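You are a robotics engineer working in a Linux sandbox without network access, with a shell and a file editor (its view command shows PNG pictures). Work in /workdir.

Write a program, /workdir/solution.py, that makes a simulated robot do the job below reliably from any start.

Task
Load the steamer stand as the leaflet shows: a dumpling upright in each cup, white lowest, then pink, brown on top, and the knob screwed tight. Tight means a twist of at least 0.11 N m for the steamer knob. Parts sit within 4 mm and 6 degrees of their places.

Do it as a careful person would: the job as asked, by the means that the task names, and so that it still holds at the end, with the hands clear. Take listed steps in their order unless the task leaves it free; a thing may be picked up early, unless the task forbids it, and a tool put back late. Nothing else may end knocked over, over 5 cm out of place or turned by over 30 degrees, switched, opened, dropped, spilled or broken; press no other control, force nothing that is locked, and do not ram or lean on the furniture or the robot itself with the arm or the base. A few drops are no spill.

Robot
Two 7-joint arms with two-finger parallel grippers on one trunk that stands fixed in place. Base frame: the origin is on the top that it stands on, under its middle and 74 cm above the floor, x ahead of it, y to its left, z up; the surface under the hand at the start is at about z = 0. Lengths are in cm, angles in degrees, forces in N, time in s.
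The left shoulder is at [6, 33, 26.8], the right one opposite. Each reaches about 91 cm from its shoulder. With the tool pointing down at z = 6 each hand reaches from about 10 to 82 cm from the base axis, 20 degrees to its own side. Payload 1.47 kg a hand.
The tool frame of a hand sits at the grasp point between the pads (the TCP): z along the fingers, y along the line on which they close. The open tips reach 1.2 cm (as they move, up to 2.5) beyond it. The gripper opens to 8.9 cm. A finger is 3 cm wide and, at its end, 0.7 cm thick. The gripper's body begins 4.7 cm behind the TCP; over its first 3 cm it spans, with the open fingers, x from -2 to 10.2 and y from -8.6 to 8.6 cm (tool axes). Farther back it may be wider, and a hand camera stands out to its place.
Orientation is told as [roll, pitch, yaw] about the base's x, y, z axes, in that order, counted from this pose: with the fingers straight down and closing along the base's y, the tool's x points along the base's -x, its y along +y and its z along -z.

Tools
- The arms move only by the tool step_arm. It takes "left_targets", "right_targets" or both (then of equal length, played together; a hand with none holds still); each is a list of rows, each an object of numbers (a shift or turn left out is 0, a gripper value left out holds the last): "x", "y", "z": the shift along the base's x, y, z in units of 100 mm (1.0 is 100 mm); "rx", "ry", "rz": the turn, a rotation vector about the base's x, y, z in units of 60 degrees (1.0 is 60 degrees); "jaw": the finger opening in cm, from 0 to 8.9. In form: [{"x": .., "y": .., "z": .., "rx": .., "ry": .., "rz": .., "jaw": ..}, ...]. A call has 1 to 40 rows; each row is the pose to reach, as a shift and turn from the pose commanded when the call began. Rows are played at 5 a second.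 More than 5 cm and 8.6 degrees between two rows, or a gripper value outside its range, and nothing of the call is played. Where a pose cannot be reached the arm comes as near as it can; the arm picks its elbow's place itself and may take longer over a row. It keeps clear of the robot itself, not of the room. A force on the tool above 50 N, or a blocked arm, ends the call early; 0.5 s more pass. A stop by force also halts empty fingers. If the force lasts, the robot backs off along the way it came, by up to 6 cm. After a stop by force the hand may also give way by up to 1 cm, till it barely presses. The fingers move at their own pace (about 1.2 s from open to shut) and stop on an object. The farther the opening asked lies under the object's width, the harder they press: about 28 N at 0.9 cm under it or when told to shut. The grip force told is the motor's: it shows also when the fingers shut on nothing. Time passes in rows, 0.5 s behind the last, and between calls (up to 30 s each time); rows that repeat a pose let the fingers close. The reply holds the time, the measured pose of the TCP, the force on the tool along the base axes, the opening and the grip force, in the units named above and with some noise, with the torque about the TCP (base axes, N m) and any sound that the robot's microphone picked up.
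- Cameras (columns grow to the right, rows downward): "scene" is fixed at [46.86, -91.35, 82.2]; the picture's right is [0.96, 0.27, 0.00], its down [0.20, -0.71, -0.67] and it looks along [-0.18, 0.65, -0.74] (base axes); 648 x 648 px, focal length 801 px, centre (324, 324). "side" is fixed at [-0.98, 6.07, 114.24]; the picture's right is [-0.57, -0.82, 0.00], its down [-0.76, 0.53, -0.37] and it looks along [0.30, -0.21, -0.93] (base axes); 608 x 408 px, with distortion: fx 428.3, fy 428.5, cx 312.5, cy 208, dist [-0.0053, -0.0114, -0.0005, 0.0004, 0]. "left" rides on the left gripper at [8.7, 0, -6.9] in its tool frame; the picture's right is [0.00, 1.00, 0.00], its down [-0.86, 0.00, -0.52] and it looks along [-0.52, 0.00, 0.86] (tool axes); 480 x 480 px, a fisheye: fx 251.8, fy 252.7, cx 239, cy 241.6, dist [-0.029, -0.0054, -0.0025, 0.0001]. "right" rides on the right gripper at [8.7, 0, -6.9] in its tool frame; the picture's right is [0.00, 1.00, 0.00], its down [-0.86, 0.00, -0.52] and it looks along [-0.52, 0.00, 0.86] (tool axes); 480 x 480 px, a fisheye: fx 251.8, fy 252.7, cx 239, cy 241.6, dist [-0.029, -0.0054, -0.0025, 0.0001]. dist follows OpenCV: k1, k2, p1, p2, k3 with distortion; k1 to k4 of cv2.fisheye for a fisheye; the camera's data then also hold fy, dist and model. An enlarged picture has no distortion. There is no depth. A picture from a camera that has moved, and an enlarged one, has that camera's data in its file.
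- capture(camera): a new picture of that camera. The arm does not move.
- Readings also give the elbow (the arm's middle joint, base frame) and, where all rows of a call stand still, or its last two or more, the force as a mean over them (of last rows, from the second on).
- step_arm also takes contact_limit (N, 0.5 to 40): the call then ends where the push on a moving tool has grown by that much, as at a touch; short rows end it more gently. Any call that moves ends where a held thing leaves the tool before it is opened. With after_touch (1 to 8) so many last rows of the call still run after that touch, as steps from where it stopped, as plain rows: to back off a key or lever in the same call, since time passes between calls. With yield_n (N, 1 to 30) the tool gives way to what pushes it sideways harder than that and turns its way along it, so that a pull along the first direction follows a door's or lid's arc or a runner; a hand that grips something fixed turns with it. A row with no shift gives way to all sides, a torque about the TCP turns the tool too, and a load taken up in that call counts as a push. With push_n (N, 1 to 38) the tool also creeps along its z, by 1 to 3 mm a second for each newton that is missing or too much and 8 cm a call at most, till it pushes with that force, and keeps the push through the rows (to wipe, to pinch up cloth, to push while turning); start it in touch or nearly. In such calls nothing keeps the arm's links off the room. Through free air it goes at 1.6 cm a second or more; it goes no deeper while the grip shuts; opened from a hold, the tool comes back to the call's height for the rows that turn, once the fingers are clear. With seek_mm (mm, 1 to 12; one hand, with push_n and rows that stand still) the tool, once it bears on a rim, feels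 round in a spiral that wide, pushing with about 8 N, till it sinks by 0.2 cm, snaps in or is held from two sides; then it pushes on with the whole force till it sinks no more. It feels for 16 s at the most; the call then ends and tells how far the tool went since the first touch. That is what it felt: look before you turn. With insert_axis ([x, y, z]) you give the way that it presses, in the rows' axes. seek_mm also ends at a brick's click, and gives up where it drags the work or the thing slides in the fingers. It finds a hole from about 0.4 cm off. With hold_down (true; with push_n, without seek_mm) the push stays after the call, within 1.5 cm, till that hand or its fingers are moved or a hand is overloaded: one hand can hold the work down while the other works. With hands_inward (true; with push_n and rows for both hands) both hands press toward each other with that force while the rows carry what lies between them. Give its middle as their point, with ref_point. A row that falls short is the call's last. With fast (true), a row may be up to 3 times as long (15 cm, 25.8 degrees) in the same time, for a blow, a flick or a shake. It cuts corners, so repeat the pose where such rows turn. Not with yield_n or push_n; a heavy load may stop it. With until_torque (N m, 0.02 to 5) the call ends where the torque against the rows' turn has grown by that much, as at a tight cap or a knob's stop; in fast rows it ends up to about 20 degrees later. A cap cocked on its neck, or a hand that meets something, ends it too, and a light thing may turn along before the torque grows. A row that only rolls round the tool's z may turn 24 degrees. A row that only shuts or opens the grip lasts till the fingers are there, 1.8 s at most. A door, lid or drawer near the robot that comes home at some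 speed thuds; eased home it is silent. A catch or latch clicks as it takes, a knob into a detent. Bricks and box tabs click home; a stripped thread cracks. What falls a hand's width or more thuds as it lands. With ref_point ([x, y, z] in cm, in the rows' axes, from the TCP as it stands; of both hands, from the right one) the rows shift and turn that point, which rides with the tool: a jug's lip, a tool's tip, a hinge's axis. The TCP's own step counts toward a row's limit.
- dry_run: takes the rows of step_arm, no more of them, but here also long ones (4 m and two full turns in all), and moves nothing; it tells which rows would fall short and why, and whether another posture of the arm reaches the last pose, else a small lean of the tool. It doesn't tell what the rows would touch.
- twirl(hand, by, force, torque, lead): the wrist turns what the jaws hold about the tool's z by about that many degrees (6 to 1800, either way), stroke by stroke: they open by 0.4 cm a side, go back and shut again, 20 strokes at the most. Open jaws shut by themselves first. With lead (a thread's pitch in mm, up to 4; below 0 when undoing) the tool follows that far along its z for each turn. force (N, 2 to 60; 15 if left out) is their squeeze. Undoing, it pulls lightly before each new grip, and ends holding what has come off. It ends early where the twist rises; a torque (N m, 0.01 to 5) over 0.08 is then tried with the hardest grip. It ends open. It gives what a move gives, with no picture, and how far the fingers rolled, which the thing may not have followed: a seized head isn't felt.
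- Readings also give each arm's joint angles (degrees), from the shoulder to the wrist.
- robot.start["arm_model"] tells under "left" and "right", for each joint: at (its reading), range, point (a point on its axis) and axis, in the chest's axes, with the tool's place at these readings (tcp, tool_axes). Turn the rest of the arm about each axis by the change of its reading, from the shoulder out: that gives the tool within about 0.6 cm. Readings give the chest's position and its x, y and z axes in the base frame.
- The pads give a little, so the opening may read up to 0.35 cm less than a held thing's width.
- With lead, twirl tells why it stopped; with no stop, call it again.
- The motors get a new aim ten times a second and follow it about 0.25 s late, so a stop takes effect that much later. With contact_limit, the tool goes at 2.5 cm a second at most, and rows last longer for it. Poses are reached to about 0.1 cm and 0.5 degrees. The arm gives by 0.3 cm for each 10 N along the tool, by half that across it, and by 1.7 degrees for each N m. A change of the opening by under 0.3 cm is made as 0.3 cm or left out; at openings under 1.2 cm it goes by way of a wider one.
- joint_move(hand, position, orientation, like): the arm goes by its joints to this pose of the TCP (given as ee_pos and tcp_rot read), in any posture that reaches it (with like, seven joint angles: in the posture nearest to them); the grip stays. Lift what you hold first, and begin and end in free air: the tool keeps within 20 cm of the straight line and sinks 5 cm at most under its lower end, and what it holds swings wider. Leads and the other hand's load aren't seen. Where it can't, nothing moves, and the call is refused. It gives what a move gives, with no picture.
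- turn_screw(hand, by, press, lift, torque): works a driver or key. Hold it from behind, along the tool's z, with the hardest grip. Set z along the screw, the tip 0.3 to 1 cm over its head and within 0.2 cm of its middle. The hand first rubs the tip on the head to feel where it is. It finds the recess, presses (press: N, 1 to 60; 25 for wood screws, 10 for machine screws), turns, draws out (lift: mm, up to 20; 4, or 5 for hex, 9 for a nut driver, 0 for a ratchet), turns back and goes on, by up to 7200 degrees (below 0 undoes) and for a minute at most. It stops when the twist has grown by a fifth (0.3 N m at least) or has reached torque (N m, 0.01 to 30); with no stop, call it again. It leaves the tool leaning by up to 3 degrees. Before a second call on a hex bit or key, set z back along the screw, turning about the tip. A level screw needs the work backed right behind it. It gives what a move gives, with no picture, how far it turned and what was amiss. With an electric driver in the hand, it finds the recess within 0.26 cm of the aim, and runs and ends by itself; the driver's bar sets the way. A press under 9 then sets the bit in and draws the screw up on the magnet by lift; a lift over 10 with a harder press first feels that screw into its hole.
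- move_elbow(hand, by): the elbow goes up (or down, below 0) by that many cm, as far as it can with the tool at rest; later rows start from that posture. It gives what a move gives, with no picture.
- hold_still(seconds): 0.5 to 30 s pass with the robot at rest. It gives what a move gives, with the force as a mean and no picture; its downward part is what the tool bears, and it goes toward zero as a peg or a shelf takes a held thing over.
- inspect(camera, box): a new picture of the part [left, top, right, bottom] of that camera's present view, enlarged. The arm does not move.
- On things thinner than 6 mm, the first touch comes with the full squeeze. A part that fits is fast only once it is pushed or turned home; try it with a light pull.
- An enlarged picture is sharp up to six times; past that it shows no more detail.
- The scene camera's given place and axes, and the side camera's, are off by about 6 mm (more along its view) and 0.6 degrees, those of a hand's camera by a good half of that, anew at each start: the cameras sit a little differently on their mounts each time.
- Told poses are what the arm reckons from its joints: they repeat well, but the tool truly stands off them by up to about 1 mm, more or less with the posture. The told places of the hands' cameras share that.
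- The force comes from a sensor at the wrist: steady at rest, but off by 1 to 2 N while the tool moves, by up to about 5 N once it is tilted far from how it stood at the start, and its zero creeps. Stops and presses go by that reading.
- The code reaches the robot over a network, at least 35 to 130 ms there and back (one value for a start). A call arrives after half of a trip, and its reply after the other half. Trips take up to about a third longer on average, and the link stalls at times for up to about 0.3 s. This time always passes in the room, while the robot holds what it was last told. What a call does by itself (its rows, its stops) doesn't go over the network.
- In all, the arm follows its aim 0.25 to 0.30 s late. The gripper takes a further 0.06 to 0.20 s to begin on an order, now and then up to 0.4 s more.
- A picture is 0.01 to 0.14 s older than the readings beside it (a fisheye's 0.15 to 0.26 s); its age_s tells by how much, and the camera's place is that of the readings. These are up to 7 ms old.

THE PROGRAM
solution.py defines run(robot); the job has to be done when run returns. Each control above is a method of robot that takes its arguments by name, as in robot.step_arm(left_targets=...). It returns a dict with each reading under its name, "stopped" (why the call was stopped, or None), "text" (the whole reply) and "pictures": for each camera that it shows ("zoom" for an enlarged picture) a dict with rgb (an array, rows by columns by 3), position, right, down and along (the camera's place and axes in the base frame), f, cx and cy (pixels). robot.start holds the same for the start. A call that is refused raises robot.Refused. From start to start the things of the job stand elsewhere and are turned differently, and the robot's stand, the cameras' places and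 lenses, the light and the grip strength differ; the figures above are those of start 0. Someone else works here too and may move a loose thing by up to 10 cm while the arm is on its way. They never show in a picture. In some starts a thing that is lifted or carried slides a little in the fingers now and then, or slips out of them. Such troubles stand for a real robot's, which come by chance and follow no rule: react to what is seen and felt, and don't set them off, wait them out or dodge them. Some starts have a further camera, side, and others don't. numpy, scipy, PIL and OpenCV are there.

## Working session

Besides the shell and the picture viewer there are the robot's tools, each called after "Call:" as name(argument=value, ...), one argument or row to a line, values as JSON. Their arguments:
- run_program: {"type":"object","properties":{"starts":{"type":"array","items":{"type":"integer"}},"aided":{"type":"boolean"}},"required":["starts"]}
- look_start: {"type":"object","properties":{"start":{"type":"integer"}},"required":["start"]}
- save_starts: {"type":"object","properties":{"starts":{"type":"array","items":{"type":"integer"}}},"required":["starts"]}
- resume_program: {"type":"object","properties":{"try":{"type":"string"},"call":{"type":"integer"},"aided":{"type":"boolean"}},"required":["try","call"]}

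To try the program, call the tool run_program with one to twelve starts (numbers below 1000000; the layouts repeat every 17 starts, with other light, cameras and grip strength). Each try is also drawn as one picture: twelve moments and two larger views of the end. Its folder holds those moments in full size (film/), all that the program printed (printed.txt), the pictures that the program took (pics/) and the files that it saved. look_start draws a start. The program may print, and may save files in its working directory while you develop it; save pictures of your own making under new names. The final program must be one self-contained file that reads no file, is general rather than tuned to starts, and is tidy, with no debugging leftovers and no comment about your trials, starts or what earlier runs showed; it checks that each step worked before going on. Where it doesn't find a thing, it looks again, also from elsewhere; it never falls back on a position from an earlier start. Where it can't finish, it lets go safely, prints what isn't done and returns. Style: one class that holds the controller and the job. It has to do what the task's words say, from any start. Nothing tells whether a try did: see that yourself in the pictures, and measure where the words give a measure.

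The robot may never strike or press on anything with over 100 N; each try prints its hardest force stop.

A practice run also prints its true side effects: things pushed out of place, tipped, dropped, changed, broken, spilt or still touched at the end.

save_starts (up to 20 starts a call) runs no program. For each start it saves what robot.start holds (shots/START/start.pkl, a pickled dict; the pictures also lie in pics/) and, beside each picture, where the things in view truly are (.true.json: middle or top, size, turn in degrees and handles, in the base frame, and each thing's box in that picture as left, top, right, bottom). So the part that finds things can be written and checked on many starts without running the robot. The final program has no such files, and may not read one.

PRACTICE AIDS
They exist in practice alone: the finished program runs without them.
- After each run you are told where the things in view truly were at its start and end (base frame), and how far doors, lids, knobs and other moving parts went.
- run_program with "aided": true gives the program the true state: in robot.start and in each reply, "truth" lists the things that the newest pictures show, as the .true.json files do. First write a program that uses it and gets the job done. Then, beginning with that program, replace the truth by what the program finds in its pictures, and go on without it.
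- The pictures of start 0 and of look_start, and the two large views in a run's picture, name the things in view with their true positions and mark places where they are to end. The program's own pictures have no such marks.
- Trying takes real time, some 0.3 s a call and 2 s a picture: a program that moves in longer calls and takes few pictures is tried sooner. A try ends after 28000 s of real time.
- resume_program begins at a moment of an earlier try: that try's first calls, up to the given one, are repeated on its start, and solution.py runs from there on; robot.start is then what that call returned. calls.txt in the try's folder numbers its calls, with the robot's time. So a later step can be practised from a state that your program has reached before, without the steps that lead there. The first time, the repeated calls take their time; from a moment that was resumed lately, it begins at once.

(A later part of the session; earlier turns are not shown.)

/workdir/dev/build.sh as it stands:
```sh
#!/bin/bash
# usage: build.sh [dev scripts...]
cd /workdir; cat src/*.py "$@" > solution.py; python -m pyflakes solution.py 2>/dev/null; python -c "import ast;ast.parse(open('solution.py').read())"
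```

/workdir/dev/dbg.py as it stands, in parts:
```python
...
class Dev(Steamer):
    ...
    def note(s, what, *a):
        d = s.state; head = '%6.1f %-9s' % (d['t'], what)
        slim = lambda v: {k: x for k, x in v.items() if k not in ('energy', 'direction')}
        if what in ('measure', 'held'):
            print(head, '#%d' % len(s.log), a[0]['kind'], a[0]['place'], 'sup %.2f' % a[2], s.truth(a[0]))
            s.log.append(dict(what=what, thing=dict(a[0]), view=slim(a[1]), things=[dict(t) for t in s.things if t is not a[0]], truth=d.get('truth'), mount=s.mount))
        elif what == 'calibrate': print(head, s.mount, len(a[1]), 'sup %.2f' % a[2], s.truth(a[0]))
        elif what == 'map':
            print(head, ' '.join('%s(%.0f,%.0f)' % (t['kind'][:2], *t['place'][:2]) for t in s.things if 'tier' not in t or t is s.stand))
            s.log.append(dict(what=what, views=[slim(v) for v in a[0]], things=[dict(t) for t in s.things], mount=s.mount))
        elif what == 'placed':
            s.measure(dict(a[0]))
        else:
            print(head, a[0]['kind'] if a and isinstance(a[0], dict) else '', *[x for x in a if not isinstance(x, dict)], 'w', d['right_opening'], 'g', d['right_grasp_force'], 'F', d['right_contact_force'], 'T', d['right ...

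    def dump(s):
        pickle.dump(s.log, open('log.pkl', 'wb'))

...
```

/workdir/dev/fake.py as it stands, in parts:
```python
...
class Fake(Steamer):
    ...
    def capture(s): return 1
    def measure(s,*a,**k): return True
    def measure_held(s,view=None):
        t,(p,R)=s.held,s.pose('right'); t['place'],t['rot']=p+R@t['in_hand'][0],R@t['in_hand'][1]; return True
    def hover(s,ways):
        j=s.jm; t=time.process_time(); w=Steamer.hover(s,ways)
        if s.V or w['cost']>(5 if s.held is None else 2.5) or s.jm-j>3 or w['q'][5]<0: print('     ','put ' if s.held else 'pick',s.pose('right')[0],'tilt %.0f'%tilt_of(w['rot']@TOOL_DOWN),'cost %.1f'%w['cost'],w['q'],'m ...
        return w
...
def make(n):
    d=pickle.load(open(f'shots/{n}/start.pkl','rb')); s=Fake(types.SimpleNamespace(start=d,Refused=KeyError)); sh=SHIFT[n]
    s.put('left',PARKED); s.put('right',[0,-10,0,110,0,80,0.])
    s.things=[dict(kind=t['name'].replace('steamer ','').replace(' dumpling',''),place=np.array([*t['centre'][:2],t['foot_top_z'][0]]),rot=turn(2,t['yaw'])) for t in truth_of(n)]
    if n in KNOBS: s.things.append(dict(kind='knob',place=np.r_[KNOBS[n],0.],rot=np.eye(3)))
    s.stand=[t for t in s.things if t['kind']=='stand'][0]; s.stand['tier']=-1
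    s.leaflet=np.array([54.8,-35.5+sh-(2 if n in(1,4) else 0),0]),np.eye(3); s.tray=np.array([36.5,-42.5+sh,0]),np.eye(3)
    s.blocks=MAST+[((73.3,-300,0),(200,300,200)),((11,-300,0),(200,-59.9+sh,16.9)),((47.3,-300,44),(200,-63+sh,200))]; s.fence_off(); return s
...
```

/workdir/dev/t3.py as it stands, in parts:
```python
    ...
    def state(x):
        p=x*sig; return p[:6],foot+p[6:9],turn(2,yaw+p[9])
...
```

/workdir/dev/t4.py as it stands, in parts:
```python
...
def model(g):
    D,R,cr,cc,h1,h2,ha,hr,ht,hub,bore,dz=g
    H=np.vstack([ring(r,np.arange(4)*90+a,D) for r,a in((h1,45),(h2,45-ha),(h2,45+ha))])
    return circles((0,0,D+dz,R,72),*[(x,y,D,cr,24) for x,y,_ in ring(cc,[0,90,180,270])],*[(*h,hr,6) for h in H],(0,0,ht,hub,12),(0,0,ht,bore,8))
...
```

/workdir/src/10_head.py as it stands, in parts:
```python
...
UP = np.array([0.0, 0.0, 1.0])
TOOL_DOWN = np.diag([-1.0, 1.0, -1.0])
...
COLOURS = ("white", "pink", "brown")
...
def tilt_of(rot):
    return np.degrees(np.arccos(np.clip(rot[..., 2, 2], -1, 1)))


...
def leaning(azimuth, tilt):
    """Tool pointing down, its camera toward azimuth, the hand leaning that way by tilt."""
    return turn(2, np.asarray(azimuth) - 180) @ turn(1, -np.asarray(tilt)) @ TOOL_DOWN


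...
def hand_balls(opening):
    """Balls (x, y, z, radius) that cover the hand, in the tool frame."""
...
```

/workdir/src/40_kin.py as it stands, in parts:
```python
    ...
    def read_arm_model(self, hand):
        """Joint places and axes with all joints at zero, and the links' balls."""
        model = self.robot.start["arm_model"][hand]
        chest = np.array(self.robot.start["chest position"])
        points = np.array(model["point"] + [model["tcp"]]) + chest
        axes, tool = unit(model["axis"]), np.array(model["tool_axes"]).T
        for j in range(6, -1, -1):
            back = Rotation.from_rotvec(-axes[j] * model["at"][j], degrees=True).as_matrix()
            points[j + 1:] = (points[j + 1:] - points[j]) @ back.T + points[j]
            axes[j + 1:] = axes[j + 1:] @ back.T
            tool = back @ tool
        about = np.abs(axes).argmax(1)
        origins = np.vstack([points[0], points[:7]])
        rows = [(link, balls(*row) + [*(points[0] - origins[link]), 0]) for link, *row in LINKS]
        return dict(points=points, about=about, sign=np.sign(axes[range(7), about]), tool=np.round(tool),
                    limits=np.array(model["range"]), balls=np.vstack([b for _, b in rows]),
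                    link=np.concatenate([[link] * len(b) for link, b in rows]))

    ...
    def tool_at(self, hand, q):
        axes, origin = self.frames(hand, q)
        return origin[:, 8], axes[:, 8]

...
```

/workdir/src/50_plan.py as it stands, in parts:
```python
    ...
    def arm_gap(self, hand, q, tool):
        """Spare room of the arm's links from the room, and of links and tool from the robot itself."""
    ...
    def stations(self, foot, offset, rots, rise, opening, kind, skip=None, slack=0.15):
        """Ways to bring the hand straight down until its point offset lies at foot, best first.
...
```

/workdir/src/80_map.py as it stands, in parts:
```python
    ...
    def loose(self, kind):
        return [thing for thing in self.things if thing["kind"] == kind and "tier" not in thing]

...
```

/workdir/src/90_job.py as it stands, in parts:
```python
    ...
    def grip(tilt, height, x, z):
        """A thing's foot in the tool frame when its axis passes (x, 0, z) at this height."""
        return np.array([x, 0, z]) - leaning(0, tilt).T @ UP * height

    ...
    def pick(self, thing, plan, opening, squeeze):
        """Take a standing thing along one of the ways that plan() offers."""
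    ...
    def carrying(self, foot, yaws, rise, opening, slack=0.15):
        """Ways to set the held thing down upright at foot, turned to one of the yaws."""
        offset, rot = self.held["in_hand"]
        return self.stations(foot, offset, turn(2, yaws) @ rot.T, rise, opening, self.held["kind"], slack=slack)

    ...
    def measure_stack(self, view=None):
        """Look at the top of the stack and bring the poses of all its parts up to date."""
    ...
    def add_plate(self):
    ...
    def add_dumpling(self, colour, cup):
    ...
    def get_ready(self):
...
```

```bash
cd /workdir && grep -v "^ *$" runs/011_start0/printed.txt | cut -c1-200 | head -120
```

```text
  13.0 map       st(13,-11) pl(45,-2) pl(48,16) pl(18,13) kn(44,-17) pi(37,-22) br(34,-46) pi(44,-23) br(29,-40) pi(50,-18) br(47,-44) pi(27,-29) br(20,-49) wh(38,-36) wh(55,-48) wh(13,-23) wh(31,-57)
       POSTURE [  48.6    9.2  -11.   117.4    2.2   53.6 -151.3] [  53.55    9.32  -16.04  117.41    3.18   53.68 -152.  ]
  39.5 calibrate [-0.06 -0.08  0.21  0.05  0.3  -0.05] 5 sup 0.95 est-true [ 0.01 -0.    0.02] tilt 0/0 dyaw 0
  39.5 map       st(14,-11) pl(46,-2) pl(48,16) pl(19,13) br(34,-47) br(29,-41) kn(44,-17) br(47,-45) pi(38,-22) wh(38,-36) pi(44,-23) pi(50,-18) pi(27,-30) br(20,-49) wh(56,-49) wh(13,-23) wh(31,-57)
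  47.8 measure   #2 plate [18.55 13.06  0.03] sup 0.92 est-true [-0.05  0.06  0.03] tilt 0/0 dyaw -0
  52.9 gripped   plate w 1.8 g 27.6 F [0.0, 0.0, 0.3] T [0.0, 0.07, -0.04] 
  55.1 held      #3 plate [18.58 13.03  7.01] sup 0.79 est-true [-0.01  0.03  0.01] tilt 0/0 dyaw -0
  60.2 held      #4 plate [ 13.81 -10.93  17.23] sup 0.78 est-true [0.02 0.07 0.03] tilt 0/0 dyaw 0
  60.2 measure   #5 stand [ 13.59 -10.94   0.  ] sup 0.91 est-true [-0.11 -0.04  0.  ] tilt 0/0
  61.7 held      #6 plate [ 13.63 -11.03  16.89] sup 0.78 est-true [ 0.03 -0.02 -0.01] tilt 0/0 dyaw 0
  61.7 measure   #7 stand [ 13.6  -10.95   0.  ] sup 0.91 est-true [-0.1  -0.05  0.  ] tilt 0/0
  63.2 over      plate w 1.8 g 28.4 F [-0.1, -0.3, -1.4] T [0.06, 0.06, 0.01] 
  63.2 down      plate [ 13.56 -10.96  16.85] w 1.8 g 28.4 F [-0.1, -0.3, -1.4] T [0.06, 0.06, 0.01] 
  70.5 down      plate [ 13.63 -10.89   1.22] w 1.8 g 27.4 F [0.0, -0.3, 0.5] T [0.01, 0.09, 0.0] stopped in row 32 (right hand): the force on the tool changed by as much as was asked; the commanded p
  74.5 measure   #8 plate [ 13.6  -10.96   1.2 ] sup 0.88 est-true [ 0.   -0.06  0.  ] tilt 0/0 dyaw 0
       POSTURE [ 144.8   57.  -130.9  142.9 -158.5  -90.5  112.7] [ 148.74   53.12 -130.81  142.36 -160.    -89.    118.01]
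  86.3 measure   #9 white [ 12.87 -22.5    0.  ] sup 0.76 est-true [ 0.07 -0.    0.  ] tilt 0/0
  91.3 gripped   white w 3.16 g 3.6 F [-0.2, -0.1, 0.4] T [0.03, 0.04, -0.01] 
  93.5 held      #10 white [ 12.78 -22.76   6.88] sup 0.81 est-true [-0.12 -0.16 -0.12] tilt 0/0
       ROUTE None [ 139.9   52.4 -105.3  156.4 -140.3  -68.9  114.9] [ 75.09 -22.59 -10.92 140.25   7.71  78.35  33.18] [-0.25  1.16] 1.6s
       REFUSED joint_move it found no way there; nothing moved [ 146.5   55.5 -130.3  142.5 -158.7  -89.3  115.4] [111.06  15.06 -70.37 137.98 -75.72  -1.08  75.63]
       ROUTE 6 [ 146.5   55.5 -130.3  142.5 -158.7  -89.3  115.4] [ 75.09 -22.59 -10.92 140.25   7.71  78.35  33.18] [3.02 1.16] 1.7s
       POSTURE [127.7  12.  -91.1 155.9 -96.  -49.3 115. ] [ 132.21    0.68  -94.89  155.04 -102.49  -38.86  118.23]
       REFUSED joint_move it found no way there; nothing moved [127.7  12.  -91.1 155.9 -96.  -49.3 115. ] [106.28  -5.25 -54.53 153.58 -65.42   1.56  81.27]
       POSTURE [119.3  12.9 -88.1 152.  -84.3 -31.9 103.9] [119.47   6.31 -87.58 152.32 -85.5  -25.71 102.3 ]
       REFUSED joint_move it found no way there; nothing moved [119.3  12.9 -88.1 152.  -84.3 -31.9 103.9] [ 94.18  -8.22 -22.45 145.51 -28.89  40.69  76.02]
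       REFUSED joint_move it found no way there; nothing moved [118.4  -6.7 -67.8 159.  -81.2 -28.  115.8] [ 98.64 -15.35 -41.27 149.66 -36.79  25.79  74.21]
       REFUSED joint_move it found no way there; nothing moved [118.4  -6.7 -67.8 159.  -81.2 -28.  115.8] [ 87.73 -17.91 -33.43 152.78 -31.51  23.05  83.54]
       REFUSED joint_move it found no way there; nothing moved [118.4  -6.7 -67.8 159.  -81.2 -28.  115.8] [ 87.65 -18.93 -33.65 149.42 -31.94  27.3   84.69]
       REFUSED joint_move it found no way there; nothing moved [118.4  -6.7 -67.8 159.  -81.2 -28.  115.8] [ 64.43 -28.18 -13.72 163.23  -2.09  42.01  62.94]
       REFUSED joint_move it found no way there; nothing moved [118.4  -6.7 -67.8 159.  -81.2 -28.  115.8] [ 82.82 -16.31 -28.68 154.68  -5.1   33.66  87.7 ]
       REFUSED joint_move it found no way there; nothing moved [118.4  -6.7 -67.8 159.  -81.2 -28.  115.8] [104.28 -16.92 -46.87 150.68 -38.82  23.9   81.43]
       REFUSED joint_move it found no way there; nothing moved [118.4  -6.7 -67.8 159.  -81.2 -28.  115.8] [104.33 -17.98 -46.18 147.36 -38.77  28.11  82.55]
       REFUSED joint_move it found no way there; nothing moved [118.4  -6.7 -67.8 159.  -81.2 -28.  115.8] [111.66  -9.33 -52.3  153.97 -56.66  11.09  87.96]
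       REFUSED joint_move it found no way there; nothing moved [113.7  -4.6 -62.3 159.6 -79.9 -22.9 114.1] [ 90.16 -27.13 -25.94 142.37   3.56  75.79  47.06]
       REFUSED joint_move it found no way there; nothing moved [113.7  -4.6 -62.3 159.6 -79.9 -22.9 114.1] [110.46 -23.71 -36.8  136.49  -7.54  82.26  20.93]
       REFUSED joint_move it found no way there; nothing moved [113.7  -4.6 -62.3 159.6 -79.9 -22.9 114.1] [112.12 -15.22 -48.54 144.73 -43.5   33.97  68.18]
       REFUSED joint_move it found no way there; nothing moved [113.7  -4.6 -62.3 159.6 -79.9 -22.9 114.1] [105.41 -23.19 -26.99 138.55  -1.53  77.34  23.25]
 114.7 measure   #11 plate [ 13.57 -10.97   1.24] sup 0.89 est-true [-0.03 -0.07  0.04] tilt 0/0 dyaw 0
 117.0 held      #12 white [14.45 -6.37  5.36] sup 0.88 est-true [-0.15 -0.17 -0.14] tilt 0/0
 117.0 measure   #13 plate [ 13.61 -10.91   1.2 ] sup 0.90 est-true [ 0.01 -0.01  0.  ] tilt 0/0 dyaw 1
 119.6 lowered   white [14.38 -6.27  1.4 ] w 3.16 g 3.0 F [0.2, 0.0, -0.1] T [0.02, 0.05, -0.02] 
 124.4 measure   #14 white [14.45 -6.22  1.4 ] sup 0.59 est-true [-0.05 -0.12 -0.1 ] tilt 0/1
 130.2 measure   #15 white [ 37.83 -35.91   0.4 ] sup 0.88 est-true [ 0.03 -0.01  0.  ] tilt 0/0
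 135.1 gripped   white w 3.16 g 3.2 F [0.2, 0.1, 0.4] T [0.01, 0.01, 0.01] 
 137.2 held      #16 white [ 37.79 -36.08   7.4 ] sup 0.85 est-true [-0.01 -0.14  0.  ] tilt 1/1
 142.8 measure   #17 plate [ 13.64 -10.95   1.2 ] sup 0.92 est-true [ 0.04 -0.05  0.  ] tilt 0/0 dyaw 0
 145.2 held      #18 white [  9.09 -10.19   5.24] sup 0.88 est-true [ 0.18  0.11 -0.06] tilt 0/2
 145.2 measure   #19 plate [ 13.59 -10.99   1.22] sup 0.93 est-true [-0.01 -0.09  0.02] tilt 0/0 dyaw 0
 147.9 lowered   white [  8.96 -10.21   1.4 ] w 3.16 g 2.4 F [-0.4, 0.2, -0.2] T [-0.02, -0.09, 0.02] 
 152.7 measure   #20 white [  8.78 -10.33   1.4 ] sup 0.72 est-true [ 0.08 -0.03 -0.1 ] tilt 0/1
 161.2 measure   #21 white [ 30.7  -56.94   0.  ] sup 0.79 est-true [ 0.   -0.04  0.  ] tilt 0/0
 166.4 gripped   white w 3.13 g 2.6 F [-0.3, -0.3, 0.6] T [0.03, 0.02, 0.03] 
 169.4 held      #22 white [ 30.67 -57.24   6.84] sup 0.74 est-true [ 0.07 -0.26 -0.06] tilt 1/0
 173.8 measure   #23 plate [ 13.61 -10.92   1.17] sup 0.87 est-true [ 0.01 -0.02 -0.03] tilt 0/0 dyaw 0
 176.1 held      #24 white [ 12.95 -15.63   5.39] sup 0.87 est-true [-0.16  0.08 -0.01] tilt 1/0
 176.1 measure   #25 plate [ 13.65 -10.88   1.2 ] sup 0.83 est-true [0.05 0.02 0.  ] tilt 0/0 dyaw 0
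 178.7 lowered   white [ 12.86 -15.51   1.4 ] w 3.13 g 2.1 F [0.1, 0.1, -0.1] T [-0.02, 0.04, -0.04] 
 183.8 measure   #26 white [ 13.02 -15.41   1.4 ] sup 0.65 est-true [ 0.02 -0.01 -0.1 ] tilt 0/0
 189.4 measure   #27 white [ 55.59 -48.27   0.  ] sup 0.66 est-true [ 0.19 -0.07  0.  ] tilt 0/0
 195.3 gripped   white w 3.16 g 2.9 F [0.1, 0.1, 0.8] T [-0.02, -0.02, -0.03] 
 197.5 held      #28 white [ 55.34 -47.95   6.97] sup 0.69 est-true [-0.05  0.14 -0.03] tilt 1/0
 203.5 measure   #29 plate [ 13.58 -10.95   1.2 ] sup 0.90 est-true [-0.02 -0.05  0.  ] tilt 0/0 dyaw 0
 205.8 held      #30 white [ 18.15 -11.89   5.3 ] sup 0.87 est-true [-0.18 -0.22 -0.1 ] tilt 1/1
 205.8 measure   #31 plate [ 13.58 -10.89   1.2 ] sup 0.82 est-true [-0.02  0.01 -0.  ] tilt 0/0 dyaw 0
 208.7 lowered   white [ 18.22 -11.68   1.4 ] w 3.16 g 2.7 F [0.0, 0.0, 0.0] T [0.03, 0.04, -0.01] 
 213.4 measure   #32 white [ 18.7  -11.07   1.4 ] sup 0.79 est-true [ 0.3   0.53 -0.1 ] tilt 0/0
 218.6 measure   #33 plate [45.49 -2.15  0.04] sup 0.89 est-true [-0.01  0.05  0.04] tilt 0/0 dyaw 0
 223.9 gripped   plate w 1.72 g 28.1 F [-0.1, -0.2, -0.1] T [0.02, 0.07, 0.07] 
 226.1 held      #34 plate [45.49 -2.22  7.1 ] sup 0.77 est-true [-0.02  0.08 -0.  ] tilt 0/0 dyaw 0
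 230.2 held      #35 plate [ 13.53 -10.99  17.24] sup 0.75 est-true [0.02 0.02 0.04] tilt 0/0 dyaw -0
 230.2 measure   #36 plate [ 13.58 -10.93   1.15] sup 0.90 est-true [-0.02 -0.03 -0.05] tilt 0/0 dyaw 0
 231.9 over      plate w 1.68 g 28.7 F [-0.2, -0.2, -1.1] T [0.06, 0.04, -0.03] 
 231.9 down      plate [ 13.63 -10.93  16.87] w 1.68 g 28.7 F [-0.2, -0.2, -1.1] T [0.06, 0.04, -0.03] 
 237.3 down      plate [ 13.62 -10.98   5.79] w 1.68 g 28.0 F [0.1, -0.4, 0.5] T [0.02, 0.1, -0.03] stopped in row 23 (right hand): the force on the tool changed by as much as was asked; the commanded
 240.9 measure   #37 plate [ 13.57 -11.     5.81] sup 0.87 est-true [-0.03 -0.    0.01] tilt 0/0 dyaw 0
 248.4 measure   #38 pink [ 26.99 -29.29   0.  ] sup 0.90 est-true [-0.01  0.01  0.  ] tilt 0/0
 253.3 gripped   pink w 3.13 g 1.8 F [-0.2, 0.3, 0.5] T [-0.07, -0.05, -0.02] 
 255.5 held      #39 pink [ 26.99 -29.15   6.91] sup 0.96 est-true [-0.01  0.12 -0.09] tilt 1/0
       REFUSED joint_move it found no way there; nothing moved [ -28.5   -4.5    8.2  150.8 -151.7  -44.7 -132.7] [ 15.53 -15.5    4.36 146.89 -75.79  19.13 -66.39]
       REFUSED joint_move it found no way there; nothing moved [ -28.5   -4.5    8.2  150.8 -151.7  -44.7 -132.7] [ 15.52 -16.38   4.34 143.4  -75.8   23.49 -66.4 ]
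       REFUSED joint_move it found no way there; nothing moved [ -28.   -11.8    8.8  147.4 -154.2  -54.3 -126.7] [ 15.62 -19.14   4.77 145.2  -77.    14.33 -63.46]
       REFUSED joint_move it found no way there; nothing moved [ -28.   -11.8    8.8  147.4 -154.2  -54.3 -126.7] [ 15.77 -20.03   4.64 141.7  -77.05  18.69 -63.4 ]
       REFUSED joint_move it found no way there; nothing moved [ -28.   -11.8    8.8  147.4 -154.2  -54.3 -126.7] [ 12.98 -19.39   8.24 145.3  -77.03  14.23 -68.27]
       REFUSED joint_move it found no way there; nothing moved [ -28.   -11.8    8.8  147.4 -154.2  -54.3 -126.7] [ 12.93 -20.27   8.05 141.81 -77.11  18.58 -68.52]
       REFUSED joint_move it found no way there; nothing moved [ -27.7  -17.1    9.   142.7 -155.7  -63.4 -122. ] [ 12.92 -22.03   8.53 142.92 -77.74   9.62 -66.04]
       REFUSED joint_move it found no way there; nothing moved [ -27.7  -17.1    9.   142.7 -155.7  -63.4 -122. ] [ 13.08 -22.92   8.15 139.46 -77.86  14.03 -66.17]
       REFUSED joint_move it found no way there; nothing moved [ -27.7  -17.1    9.   142.7 -155.7  -63.4 -122. ] [ 18.75 -22.     1.15 142.94 -77.8    9.69 -56.16]
       REFUSED joint_move it found no way there; nothing moved [ -27.7  -17.1    9.   142.7 -155.7  -63.4 -122. ] [ 18.79 -22.88   1.32 139.45 -77.74  14.04 -55.93]
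       REFUSED joint_move it found no way there; nothing moved [  16.7  -16.6    9.2  148.9 -106.2  -14.3  -73.3] [ 63.73 -16.65   6.64 156.09 -55.02  35.39 -26.27]
       REFUSED joint_move it found no way there; nothing moved [  16.7  -16.6    9.2  148.9 -106.2  -14.3  -73.3] [ 40.95 -21.75   1.25 146.04 -53.05  34.24 -31.81]
       REFUSED joint_move it found no way there; nothing moved [  16.7  -16.6    9.2  148.9 -106.2  -14.3  -73.3] [ 33.66 -23.21   4.56 147.39 -48.23  33.36 -22.86]
       REFUSED joint_move it found no way there; nothing moved [  16.7  -16.6    9.2  148.9 -106.2  -14.3  -73.3] [ 33.64 -24.08   4.44 143.88 -48.39  37.69 -22.23]
       REFUSED joint_move it found no way there; nothing moved [  16.7  -16.6    9.2  148.9 -106.2  -14.3  -73.3] [ 27.13 -39.26 -19.01 159.6  -73.35  28.34 -34.27]
       REFUSED joint_move it found no way there; nothing moved [  16.7  -16.6    9.2  148.9 -106.2  -14.3  -73.3] [  4.79 -30.99 -15.57 175.   -62.44   7.57 -41.55]
SETBACK the arm finds no way there
cpu 19.102217171
```

View /workdir/runs/011_start0/film.png

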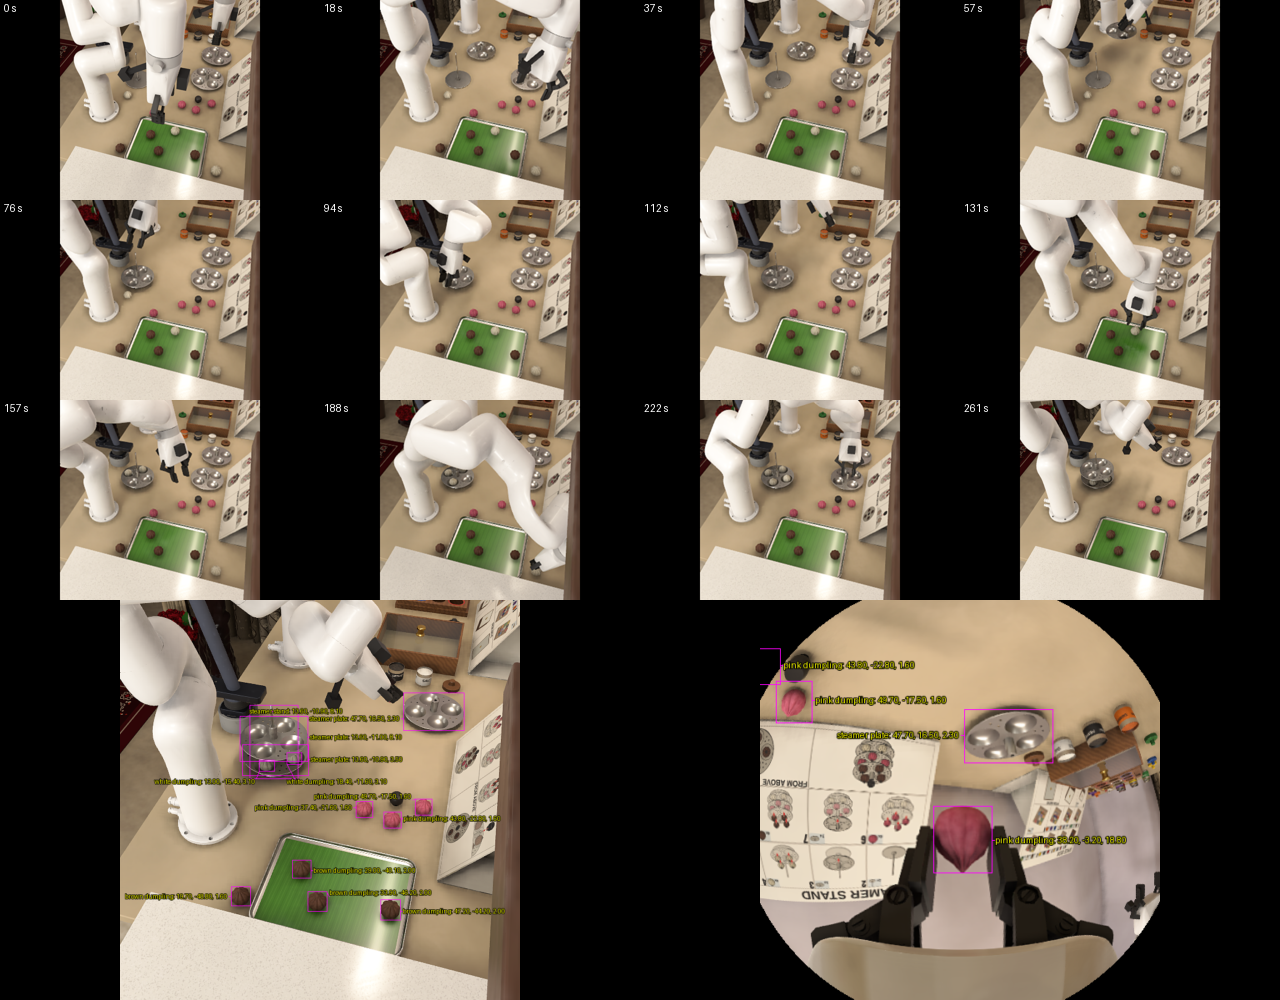

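```bash
cd /workdir && cat > dev/t13.py <<'E'
exec(open('dev/fake.py').read().split("if __name__=='__main__':\n  for n")[0]); import re
s=make(0)
print(s.arm['right']['limits'].tolist())
for l in open('runs/011_start0/printed.txt'):
    if 'REFUSED' in l:
        a,b=[np.array(x.split(),float) for x in re.findall(r'\[([^\]]*)\]',l)]
        q=np.linspace(a,b,21); P,R=s.tool_at('right',q)
        dev=np.linalg.norm(P-np.linspace(P[0],P[-1],21),axis=1).max()
        print(P[0],P[-1],'dev %.0f'%dev,'sink %.0f'%(P[[0,-1],2].min()-P[:,2].min()),'tilt',tilt_of(R@TOOL_DOWN)[[0,10,20]],'gap',s.arm_gap('right',q,hand_balls(3.2)).min().round(1),b)
E
python dev/t13.py; grep -n "joint_move" runs/011_start0/calls.txt | sed -n 1,60p | cut -c1-260 | sed -n 14,40p
```

```text
[[-175.0, 175.0], [-116.0, 118.0], [-175.0, 175.0], [-3.0, 181.0], [-175.0, 175.0], [-95.0, 178.0], [-175.0, 175.0]]
[ 14. -23.  25.] [41.  4. 13.] dev 8 sink 2 tilt [19. 18. 39.] gap 4.0 [111.  15. -70. 138. -76.  -1.  76.]
[16.  1. 13.] [26.  5. 11.] dev 2 sink 0 tilt [40. 34. 29.] gap 5.9 [106.  -5. -55. 154. -65.   2.  81.]
[30.  1. 11.] [22.  3. 12.] dev 6 sink 2 tilt [34. 28. 16.] gap 6.1 [ 94.  -8. -22. 146. -29.  41.  76.]
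[13.  6. 14.] [29.  3. 15.] dev 4 sink 0 tilt [43. 34. 21.] gap 7.7 [ 99. -15. -41. 150. -37.  26.  74.]
[13.  6. 14.] [29.  2. 16.] dev 4 sink 0 tilt [43. 35. 22.] gap 7.7 [ 88. -18. -33. 153. -32.  23.  84.]
[13.  6. 14.] [31.  2. 18.] dev 5 sink 0 tilt [43. 35. 23.] gap 7.7 [ 88. -19. -34. 149. -32.  27.  85.]
[13.  6. 14.] [23. -9. 12.] dev 9 sink 0 tilt [43. 28.  6.] gap 7.7 [ 64. -28. -14. 163.  -2.  42.  63.]
[13.  6. 14.] [25. -3. 11.] dev 8 sink 0 tilt [43. 29.  8.] gap 7.7 [ 83. -16. -29. 155.  -5.  34.  88.]
[13.  6. 14.] [28.  4. 15.] dev 4 sink 0 tilt [43. 35. 22.] gap 7.7 [104. -17. -47. 151. -39.  24.  81.]
[13.  6. 14.] [29.  4. 17.] dev 4 sink 0 tilt [43. 35. 22.] gap 7.7 [104. -18. -46. 147. -39.  28.  83.]
[13.  6. 14.] [23.  5. 11.] dev 2 sink 0 tilt [43. 34. 25.] gap 7.7 [112.  -9. -52. 154. -57.  11.  88.]
[14.  5. 12.] [15. -6. 21.] dev 14 sink 0 tilt [37. 19. 20.] gap 7.6 [ 90. -27. -26. 142.   4.  76.  47.]
[14.  5. 12.] [15. -6. 21.] dev 13 sink 0 tilt [37. 20. 20.] gap 7.6 [110. -24. -37. 136.  -8.  82.  21.]
[14.  5. 12.] [28.  5. 16.] dev 4 sink 0 tilt [37. 31. 22.] gap 7.6 [112. -15. -49. 145. -44.  34.  68.]
[14.  5. 12.] [11. -4. 21.] dev 13 sink 0 tilt [37. 21. 17.] gap 5.8 [105. -23. -27. 139.  -2.  77.  23.]
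[ 27. -29.  11.] [ 51. -18.  22.] dev 7 sink 0 tilt [20. 37. 47.] gap 8.8 [ 16. -16.   4. 147. -76.  19. -66.]
[ 27. -29.  11.] [ 53. -19.  26.] dev 8 sink 0 tilt [20. 40. 52.] gap 8.8 [ 16. -16.   4. 143. -76.  23. -66.]
[ 27. -29.  16.] [ 51. -15.  27.] dev 7 sink 0 tilt [20. 43. 52.] gap 7.6 [ 16. -19.   5. 145. -77.  14. -63.]
[ 27. -29.  16.] [ 53. -16.  31.] dev 8 sink 0 tilt [20. 45. 57.] gap 7.6 [ 16. -20.   5. 142. -77.  19. -63.]
[ 27. -29.  16.] [ 51. -15.  27.] dev 7 sink 0 tilt [20. 42. 53.] gap 7.6 [ 13. -19.   8. 145. -77.  14. -68.]
[ 27. -29.  16.] [ 53. -16.  31.] dev 8 sink 0 tilt [20. 45. 57.] gap 7.6 [ 13. -20.   8. 142. -77.  19. -69.]
[ 27. -29.  21.] [ 51. -12.  32.] dev 7 sink 0 tilt [20. 47. 58.] gap 6.3 [ 13. -22.   9. 143. -78.  10. -66.]
[ 27. -29.  21.] [ 53. -13.  36.] dev 8 sink 0 tilt [20. 49. 62.] gap 6.3 [ 13. -23.   8. 139. -78.  14. -66.]
[ 27. -29.  21.] [ 52. -13.  32.] dev 7 sink 0 tilt [20. 48. 58.] gap 6.3 [ 19. -22.   1. 143. -78.  10. -56.]
[ 27. -29.  21.] [ 53. -14.  36.] dev 8 sink 0 tilt [20. 50. 61.] gap 6.3 [ 19. -23.   1. 139. -78.  14. -56.]
[38. -4. 21.] [25. -0. 14.] dev 5 sink 0 tilt [44. 44. 35.] gap 1.7 [ 64. -17.   7. 156. -55.  35. -26.]
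[38. -4. 21.] [43. -8. 25.] dev 5 sink 0 tilt [44. 51. 42.] gap 12.0 [ 41. -22.   1. 146. -53.  34. -32.]
[38. -4. 21.] [ 44. -10.  25.] dev 5 sink 0 tilt [44. 51. 41.] gap 12.0 [ 34. -23.   5. 147. -48.  33. -23.]
[38. -4. 21.] [ 45. -11.  28.] dev 5 sink 0 tilt [44. 53. 43.] gap 12.0 [ 34. -24.   4. 144. -48.  38. -22.]
[38. -4. 21.] [ 46. -29.  26.] dev 5 sink 0 tilt [44. 54. 49.] gap 10.0 [ 27. -39. -19. 160. -73.  28. -34.]
[38. -4. 21.] [ 39. -32.  12.] dev 5 sink 0 tilt [44. 42. 31.] gap 5.7 [  5. -31. -16. 175. -62.   8. -42.]
37:37 56.5 s joint_move
38:38 58.2 s joint_move
39:39 59.1 s joint_move
50:50 77.4 s joint_move
51:51 80.2 s joint_move
52:52 82.1 s joint_move
53:53 83.9 s joint_move
54:54 85.2 s joint_move
62:62 96.7 s joint_move
63:63 100.6 s joint_move
64:64 101.5 s joint_move
65:65 103.3 s joint_move
66:66 104.7 s joint_move
67:67 106.3 s joint_move
68:68 107.9 s joint_move
69:69 109.9 s joint_move
70:70 111.9 s joint_move
71:71 113.7 s joint_move
83:83 129.1 s joint_move
91:91 140.8 s joint_move
92:92 141.8 s joint_move
104:104 155.2 s joint_move
105:105 157.3 s joint_move
106:106 160.1 s joint_move
114:114 172.7 s joint_move
126:126 188.3 s joint_move
134:134 198.8 s joint_move
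```

```bash
cd /workdir && python - <<'E'
import re
p='src/40_kin.py'; t=open(p).read()
t=t.replace('''        return dict(points=points, about=about, sign=np.sign(axes[range(7), about]), tool=np.round(tool),
                    limits=np.array(model["range"]), balls''','''        limits = np.array(model["range"], float)
        limits[5, 0] = 0
        return dict(points=points, about=about, sign=np.sign(axes[range(7), about]), tool=np.round(tool),
                    limits=limits, balls''')
open(p,'w').write(t)
E
(python dev/fake.py 0 1 2 3 4 5 6 7 8 > /tmp/a.txt &  python dev/fake.py 9 10 11 12 13 14 15 16 > /tmp/b.txt; wait); cat /tmp/a.txt /tmp/b.txt | cut -c1-170
```

```text
0 17
      pick [ 31. -56.  11.] tilt 27 cost 6.1 [ -7. -22. -30. 162. -62.  37. -76.] moves 2 0.0s
      put  [  9. -10.  21.] tilt 27 cost 4.1 [123. -54. -10. 163. -35.  80. -68.] moves 3 0.1s
      put  [ 13. -16.  21.] tilt 27 cost 3.5 [ 41. -47.   0. 158.  20.  87.  45.] moves 1 0.0s
      put  [ 13. -16.  21.] tilt 20 cost 3.4 [ 34. -58.   9. 162.  24.  87.  54.] moves 1 0.0s
      put  [  9. -10.  21.] tilt 20 cost 3.2 [102. -53.  -0. 162. -21.  73. -80.] moves 2 0.2s
      pick [47. 16. 12.] tilt 37 cost 0.7 [ 61.  28.  -8. 107. -53.  28. -90.] moves 8 0.1s
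   moves 50 deg 2596 cpu 4
1 17
      put  [ 18. -37.  21.] tilt 27 cost 3.8 [-50. -53.  10. 159.  14. 100.  12.] moves 1 0.0s
      put  [ 24. -37.  21.] tilt 20 cost 2.6 [-10. -39.  -2. 152.  -2.  88.   0.] moves 1 0.0s
      put  [ 25. -31.  21.] tilt 20 cost 2.6 [  4. -38.  -1. 151.   3.  87.  10.] moves 1 0.0s
      put  [ 19. -29.  21.] tilt 20 cost 3.7 [ 68. -66. -31. 158. -23. 104.  16.] moves 3 0.0s
      put  [ 19. -29.  21.] tilt 20 cost 3.1 [ 17. -57.   8. 160.  -2.  94. -27.] moves 1 0.0s
      pick [ 27. -75.  11.] tilt 27 cost 5.1 [ 34. -47. -89. 139. -90.  56. -88.] moves 1 0.0s
      put  [ 18. -37.  21.] tilt 27 cost 3.3 [-35. -51.  -0. 159.   9.  98.  19.] moves 1 0.0s
      put  [ 19. -29.  21.] tilt 20 cost 2.6 [ 17. -55.   5. 159.  -1.  95. -17.] moves 2 0.0s
      pick [ 64. -68.  11.] tilt 20 cost 2.8 [-33.  36.   0.  94.  14.  33. 146.] moves 4 0.1s
      put  [ 18. -36.  21.] tilt 20 cost 2.6 [-17. -57.   1. 160.   1.  97.   0.] moves 1 0.0s
   moves 44 deg 2224 cpu 5
2 17
      put  [ 15. -12.  21.] tilt 20 cost 3.6 [100. -54. -11. 161. -29.  79. -71.] moves 2 0.0s
      pick [ 16. -25.  11.] tilt 33 cost 5.4 [-20. -45.  27. 172.  32.  85.  12.] moves 1 0.0s
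      put  [ 22. -14.  21.] tilt 33 cost 2.8 [ 46. -14.  -3. 135.   6.  92.  10.] moves 1 0.0s
      put  [ 15. -12.  21.] tilt 20 cost 3.0 [ 72. -38.   8. 152. -11.  79. -46.] moves 2 0.0s
   moves 45 deg 2011 cpu 5
3 17
      pick [ 16. -33.  11.] tilt 27 cost 5.7 [ 41. -67. -54. 171. -33.  93.  41.] moves 1 0.0s
      put  [ 17. -12.  21.] tilt 27 cost 2.5 [ 56. -22.   0. 141.   6.  88.  11.] moves 2 0.0s
      put  [ 13. -18.  21.] tilt 20 cost 3.2 [ 77. -50.   2. 158.  -9.  89. -30.] moves 3 0.0s
      put  [ 19. -22.  21.] tilt 20 cost 3.1 [ 24. -47.   5. 156.  11.  90.  21.] moves 1 0.0s
      put  [ 19. -22.  21.] tilt 20 cost 2.8 [ 28. -48.  -1. 157.   9.  89.  27.] moves 1 0.0s
      put  [ 13. -18.  21.] tilt 20 cost 2.9 [ 71. -51.   8. 158.  -6.  88. -36.] moves 4 0.0s
   moves 50 deg 2233 cpu 5
4 17
      put  [ 19. -18.  21.] tilt 20 cost 2.5 [ 46. -37.   3. 150.   2.  87.  -0.] moves 1 0.0s
      put  [ 11. -12.  21.] tilt 20 cost 2.3 [ 80. -33.  -2. 148.  -1.  85.   0.] moves 4 0.1s
      pick [ 53. -58.  11.] tilt 27 cost 5.7 [-15.  40. -13.  79.  -3.  85. -25.] moves 3 0.1s
      put  [ 12. -19.  21.] tilt 27 cost 4.0 [125. -57. -20. 159. -28. 102. -24.] moves 4 0.1s
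      pick [ 44. -11.  12.] tilt 37 cost 0.5 [ 36.  29.   1.  98. -14.  88. -18.] moves 4 0.2s
      put  [ 12. -19.  21.] tilt 20 cost 4.4 [146. -78. -32. 160. -37. 114. -17.] moves 2 0.0s
   moves 63 deg 2829 cpu 5
5 17
      put  [ 17. -18.  21.] tilt 20 cost 2.8 [ 51. -42.  -5. 153.   4.  87.  21.] moves 1 0.0s
      put  [ 10. -17.  21.] tilt 20 cost 3.8 [125. -59. -22. 158. -27.  97. -22.] moves 2 0.0s
      pick [44. -3. 12.] tilt 37 cost 0.5 [ 47.  35.   1.  88. -19.  90. -26.] moves 8 0.1s
      put  [ 17. -18.  21.] tilt 20 cost 2.6 [ 39. -42.   4. 153.   9.  88.  18.] moves 1 0.0s
      pick [ 38. -57.  11.] tilt 20 cost 5.1 [ -8.  -7. -23. 149. -38.  33. -89.] moves 2 0.0s
      put  [ 10. -17.  21.] tilt 20 cost 3.2 [ 87. -57.   8. 162. -10.  87. -54.] moves 3 0.0s
   moves 57 deg 2609 cpu 5
6 17
      put  [ 16. -16.  21.] tilt 27 cost 3.0 [ 77. -38.   1. 153. -16.  88. -34.] moves 1 0.0s
      put  [ 17. -17.  21.] tilt 20 cost 2.8 [ 72. -47.   3. 157. -13.  84. -46.] moves 3 0.1s
      pick [  8. -17.  11.] tilt 20 cost 3.7 [143. -59. -43. 171. -45.  85. -13.] moves 4 0.2s
   moves 48 deg 2163 cpu 5
7 17
      put  [ 26. -32.  21.] tilt 20 cost 2.5 [ -2. -37.   4. 150.   2.  87.  -0.] moves 1 0.0s
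      put  [ 24. -25.  21.] tilt 20 cost 2.5 [ 27. -37.  -3. 150.  -2.  87.   0.] moves 2 0.0s
      pick [ 48. -66.  11.] tilt 27 cost 5.4 [-19.  14. -23. 128.  53.  28.  95.] moves 2 0.0s
      put  [ 18. -27.  21.] tilt 27 cost 3.5 [ 32. -48.   8. 157.  -4.  96. -22.] moves 2 0.0s
      put  [ 19. -34.  21.] tilt 20 cost 4.0 [ 36. -73. -38. 159. -19. 100.  61.] moves 1 0.0s
      put  [ 19. -34.  21.] tilt 20 cost 3.1 [ -7. -57.  -8. 160.   3.  94.  27.] moves 1 0.0s
      put  [ 18. -27.  21.] tilt 20 cost 3.3 [ 53. -59.  -7. 161. -12.  97. -18.] moves 2 0.0s
      put  [ 18. -27.  21.] tilt 20 cost 2.6 [ 20. -55.   1. 159.   4.  95.   9.] moves 3 0.0s
      put  [ 19. -34.  21.] tilt 20 cost 2.6 [ -1. -54.   2. 159.  -1.  95.  -9.] moves 1 0.0s
   moves 45 deg 2396 cpu 4
8 17
      put  [ 25. -29.  21.] tilt 20 cost 3.3 [ 25. -50.   4. 159. -13.  84. -50.] moves 2 0.0s
      put  [ 25. -29.  21.] tilt 20 cost 3.0 [ 24. -51.   5. 159. -12.  83. -54.] moves 2 0.0s
   moves 44 deg 1946 cpu 4
9 17
      put  [ 19. -26.  21.] tilt 20 cost 3.7 [ 92. -68. -31. 158. -30. 107.  -4.] moves 3 0.0s
      put  [ 23. -32.  21.] tilt 20 cost 3.1 [ -6. -47.  -0. 156.   7.  90.  20.] moves 1 0.0s
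      pick [ 11. -43.  11.] tilt 27 cost 5.1 [-24. -55. -43. 171. -27.  86.  26.] moves 1 0.0s
      put  [ 23. -32.  21.] tilt 27 cost 2.7 [ -8. -37.   3. 151.   7.  93.  10.] moves 1 0.0s
      put  [ 19. -26.  21.] tilt 20 cost 3.4 [ 67. -60. -13. 161. -21.  97. -27.] moves 3 0.1s
   moves 46 deg 2300 cpu 5
10 17
      put  [ 26. -22.  21.] tilt 20 cost 2.6 [  5. -37.  10. 151.  17.  83.  30.] moves 1 0.0s
      put  [ 28. -13.  21.] tilt 27 cost 2.6 [ 22. -15.   9. 134.  16.  84.  27.] moves 2 0.0s
   moves 47 deg 1955 cpu 5
11 17
      put  [ 20. -26.  21.] tilt 20 cost 3.1 [ 27. -48.   7. 156.  -2.  90. -20.] moves 2 0.0s
      put  [ 20. -33.  21.] tilt 27 cost 3.5 [-22. -48.   3. 157.  13.  96.  22.] moves 1 0.0s
      pick [ 11. -42.  11.] tilt 33 cost 5.4 [-60. -35.  -0. 169.  -0.  79.  -0.] moves 2 0.0s
      put  [ 21. -25.  21.] tilt 33 cost 2.8 [ 29. -31.   5. 148.  -3.  95. -11.] moves 2 0.0s
      put  [ 20. -33.  21.] tilt 20 cost 3.4 [-26. -58.   6. 161.  15.  95.  27.] moves 1 0.0s
   moves 42 deg 2028 cpu 5
12 17
      put  [ 18. -32.  21.] tilt 27 cost 3.8 [-30. -54.  16. 158.  14. 102.   1.] moves 1 0.0s
      put  [ 24. -29.  21.] tilt 20 cost 2.7 [ 16. -41.  -2. 153.  -1.  89.   0.] moves 1 0.0s
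      put  [ 21. -23.  21.] tilt 20 cost 2.7 [ 28. -41.   5. 153.   3.  88.  -0.] moves 1 0.0s
      pick [ 31. -75.  11.] tilt 27 cost 5.7 [-80.   8.  24. 136. -53.  27. -90.] moves 1 0.0s
      put  [ 15. -25.  21.] tilt 27 cost 3.5 [ 53. -50.   0. 158.  -5.  98. -11.] moves 3 0.0s
      put  [ 17. -32.  21.] tilt 20 cost 4.9 [ 51. -88. -41. 161. -22. 107.  79.] moves 1 0.0s
      put  [ 15. -25.  21.] tilt 20 cost 3.5 [ 88. -66. -24. 160. -19. 104.   8.] moves 3 0.0s
      put  [ 15. -25.  21.] tilt 20 cost 2.7 [ 39. -58.  -2. 161.   1.  97.   8.] moves 1 0.0s
      put  [ 17. -31.  21.] tilt 20 cost 2.7 [  7. -59.   4. 161.   0.  98.  -8.] moves 1 0.0s
   moves 43 deg 2454 cpu 4
13 16
      put  [16. -9. 21.] tilt 14 cost 2.8 [ 86. -44.  -5. 156. -18.  70. -75.] moves 2 0.0s
      put  [16. -9. 21.] tilt 20 cost 3.4 [ 42. -55.   9. 164.  29.  67.  97.] moves 3 0.1s
   moves 55 deg 2293 cpu 6
14 16
      put  [ 20. -32.  21.] tilt 27 cost 3.5 [ 27. -48.  -1. 158. -12.  96. -22.] moves 2 0.0s
      put  [ 20. -39.  21.] tilt 20 cost 3.2 [-30. -50.  -2. 157.   5.  91.  20.] moves 1 0.0s
      put  [ 20. -32.  21.] tilt 20 cost 3.4 [ 49. -63. -17. 161. -22. 100. -18.] moves 2 0.0s
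      put  [ 20. -39.  21.] tilt 20 cost 2.8 [-25. -49.  -4. 157.   3.  91.  18.] moves 1 0.0s
   moves 43 deg 2312 cpu 4
15 16
      pick [ 57. -64.  11.] tilt 20 cost 3.4 [-20.  36.  -6.  87. -18.  63. -67.] moves 5 0.1s
      put  [ 22. -16.  21.] tilt 20 cost 3.3 [ 31. -49.  -2. 159.  19.  75.  71.] moves 2 0.1s
      put  [ 22. -16.  21.] tilt 20 cost 3.0 [ 33. -49.  -4. 160.  17.  74.  72.] moves 1 0.0s
   moves 46 deg 2080 cpu 5
16 16
      put  [ 26. -41.  21.] tilt 27 cost 2.6 [ -6. -28. -18. 144.  -2.  89.  15.] moves 2 0.0s
      put  [ 23. -34.  21.] tilt 20 cost 3.7 [ 56. -62. -28. 158. -32. 100. -23.] moves 1 0.0s
      put  [ 23. -34.  21.] tilt 20 cost 3.2 [  9. -55.   7. 161. -10.  86. -54.] moves 2 0.0s
   moves 45 deg 2135 cpu 4
```

```bash
cd /workdir && python - <<'E'
p='dev/dbg.py'; t=open(p).read()
t=t.replace('''    def dump(s):
''','''    def save(s, name='state.pkl'):
        pickle.dump({k: v for k, v in s.__dict__.items() if k not in ('robot', 'state')} | dict(st={k: v for k, v in s.state.items() if k != 'pictures'}, start={k: v for k, v in s.robot.start.items() if k != 'pictures'}), open(name, 'wb'))
        print('SAVED', name, 't', s.state['t'])

    @classmethod
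    def load(c, robot, path):
        s = c.__new__(c); d = pickle.load(open(path, 'rb')); s.__dict__.update(d); s.robot = robot; s.state = dict(d['st']); s.state.update(robot.start); return s

    def dump(s):
''')
t=t.replace("            s.measure(dict(a[0]))\n","            pass\n")
open(p,'w').write(t)
E
cat > dev/e8.py <<'E'


def run(robot):
    s = Dev(robot)
    try:
        s.get_ready()
        for colour in COLOURS:
            s.add_plate()
            for cup in range(4):
                s.add_dumpling(colour, cup)
        s.save('loaded.pkl')
        knob = s.loose('knob')[0]
        az = np.arange(0, 360, 10.0)
        offset, rots = s.grip(0, 1.0, 0, 2.45), leaning(az, 0)
        s.pick(knob, lambda: s.stations(knob['place'], offset, rots, 7, 4.6, 'knob', knob), 4.6, 0)
        s.hover(s.carrying(s.stand['place'] + 15 * UP, az, 4, 4.0))
        v = s.capture(); s.measure_held(v); s.measure_stack(v)
        s.save('knob.pkl')
    except Setback as e:
        print('SETBACK', e)
    finally:
        s.dump(); print('cpu', time.process_time())
E
dev/build.sh dev/dbg.py dev/e8.py
```

```text
(no output)
```

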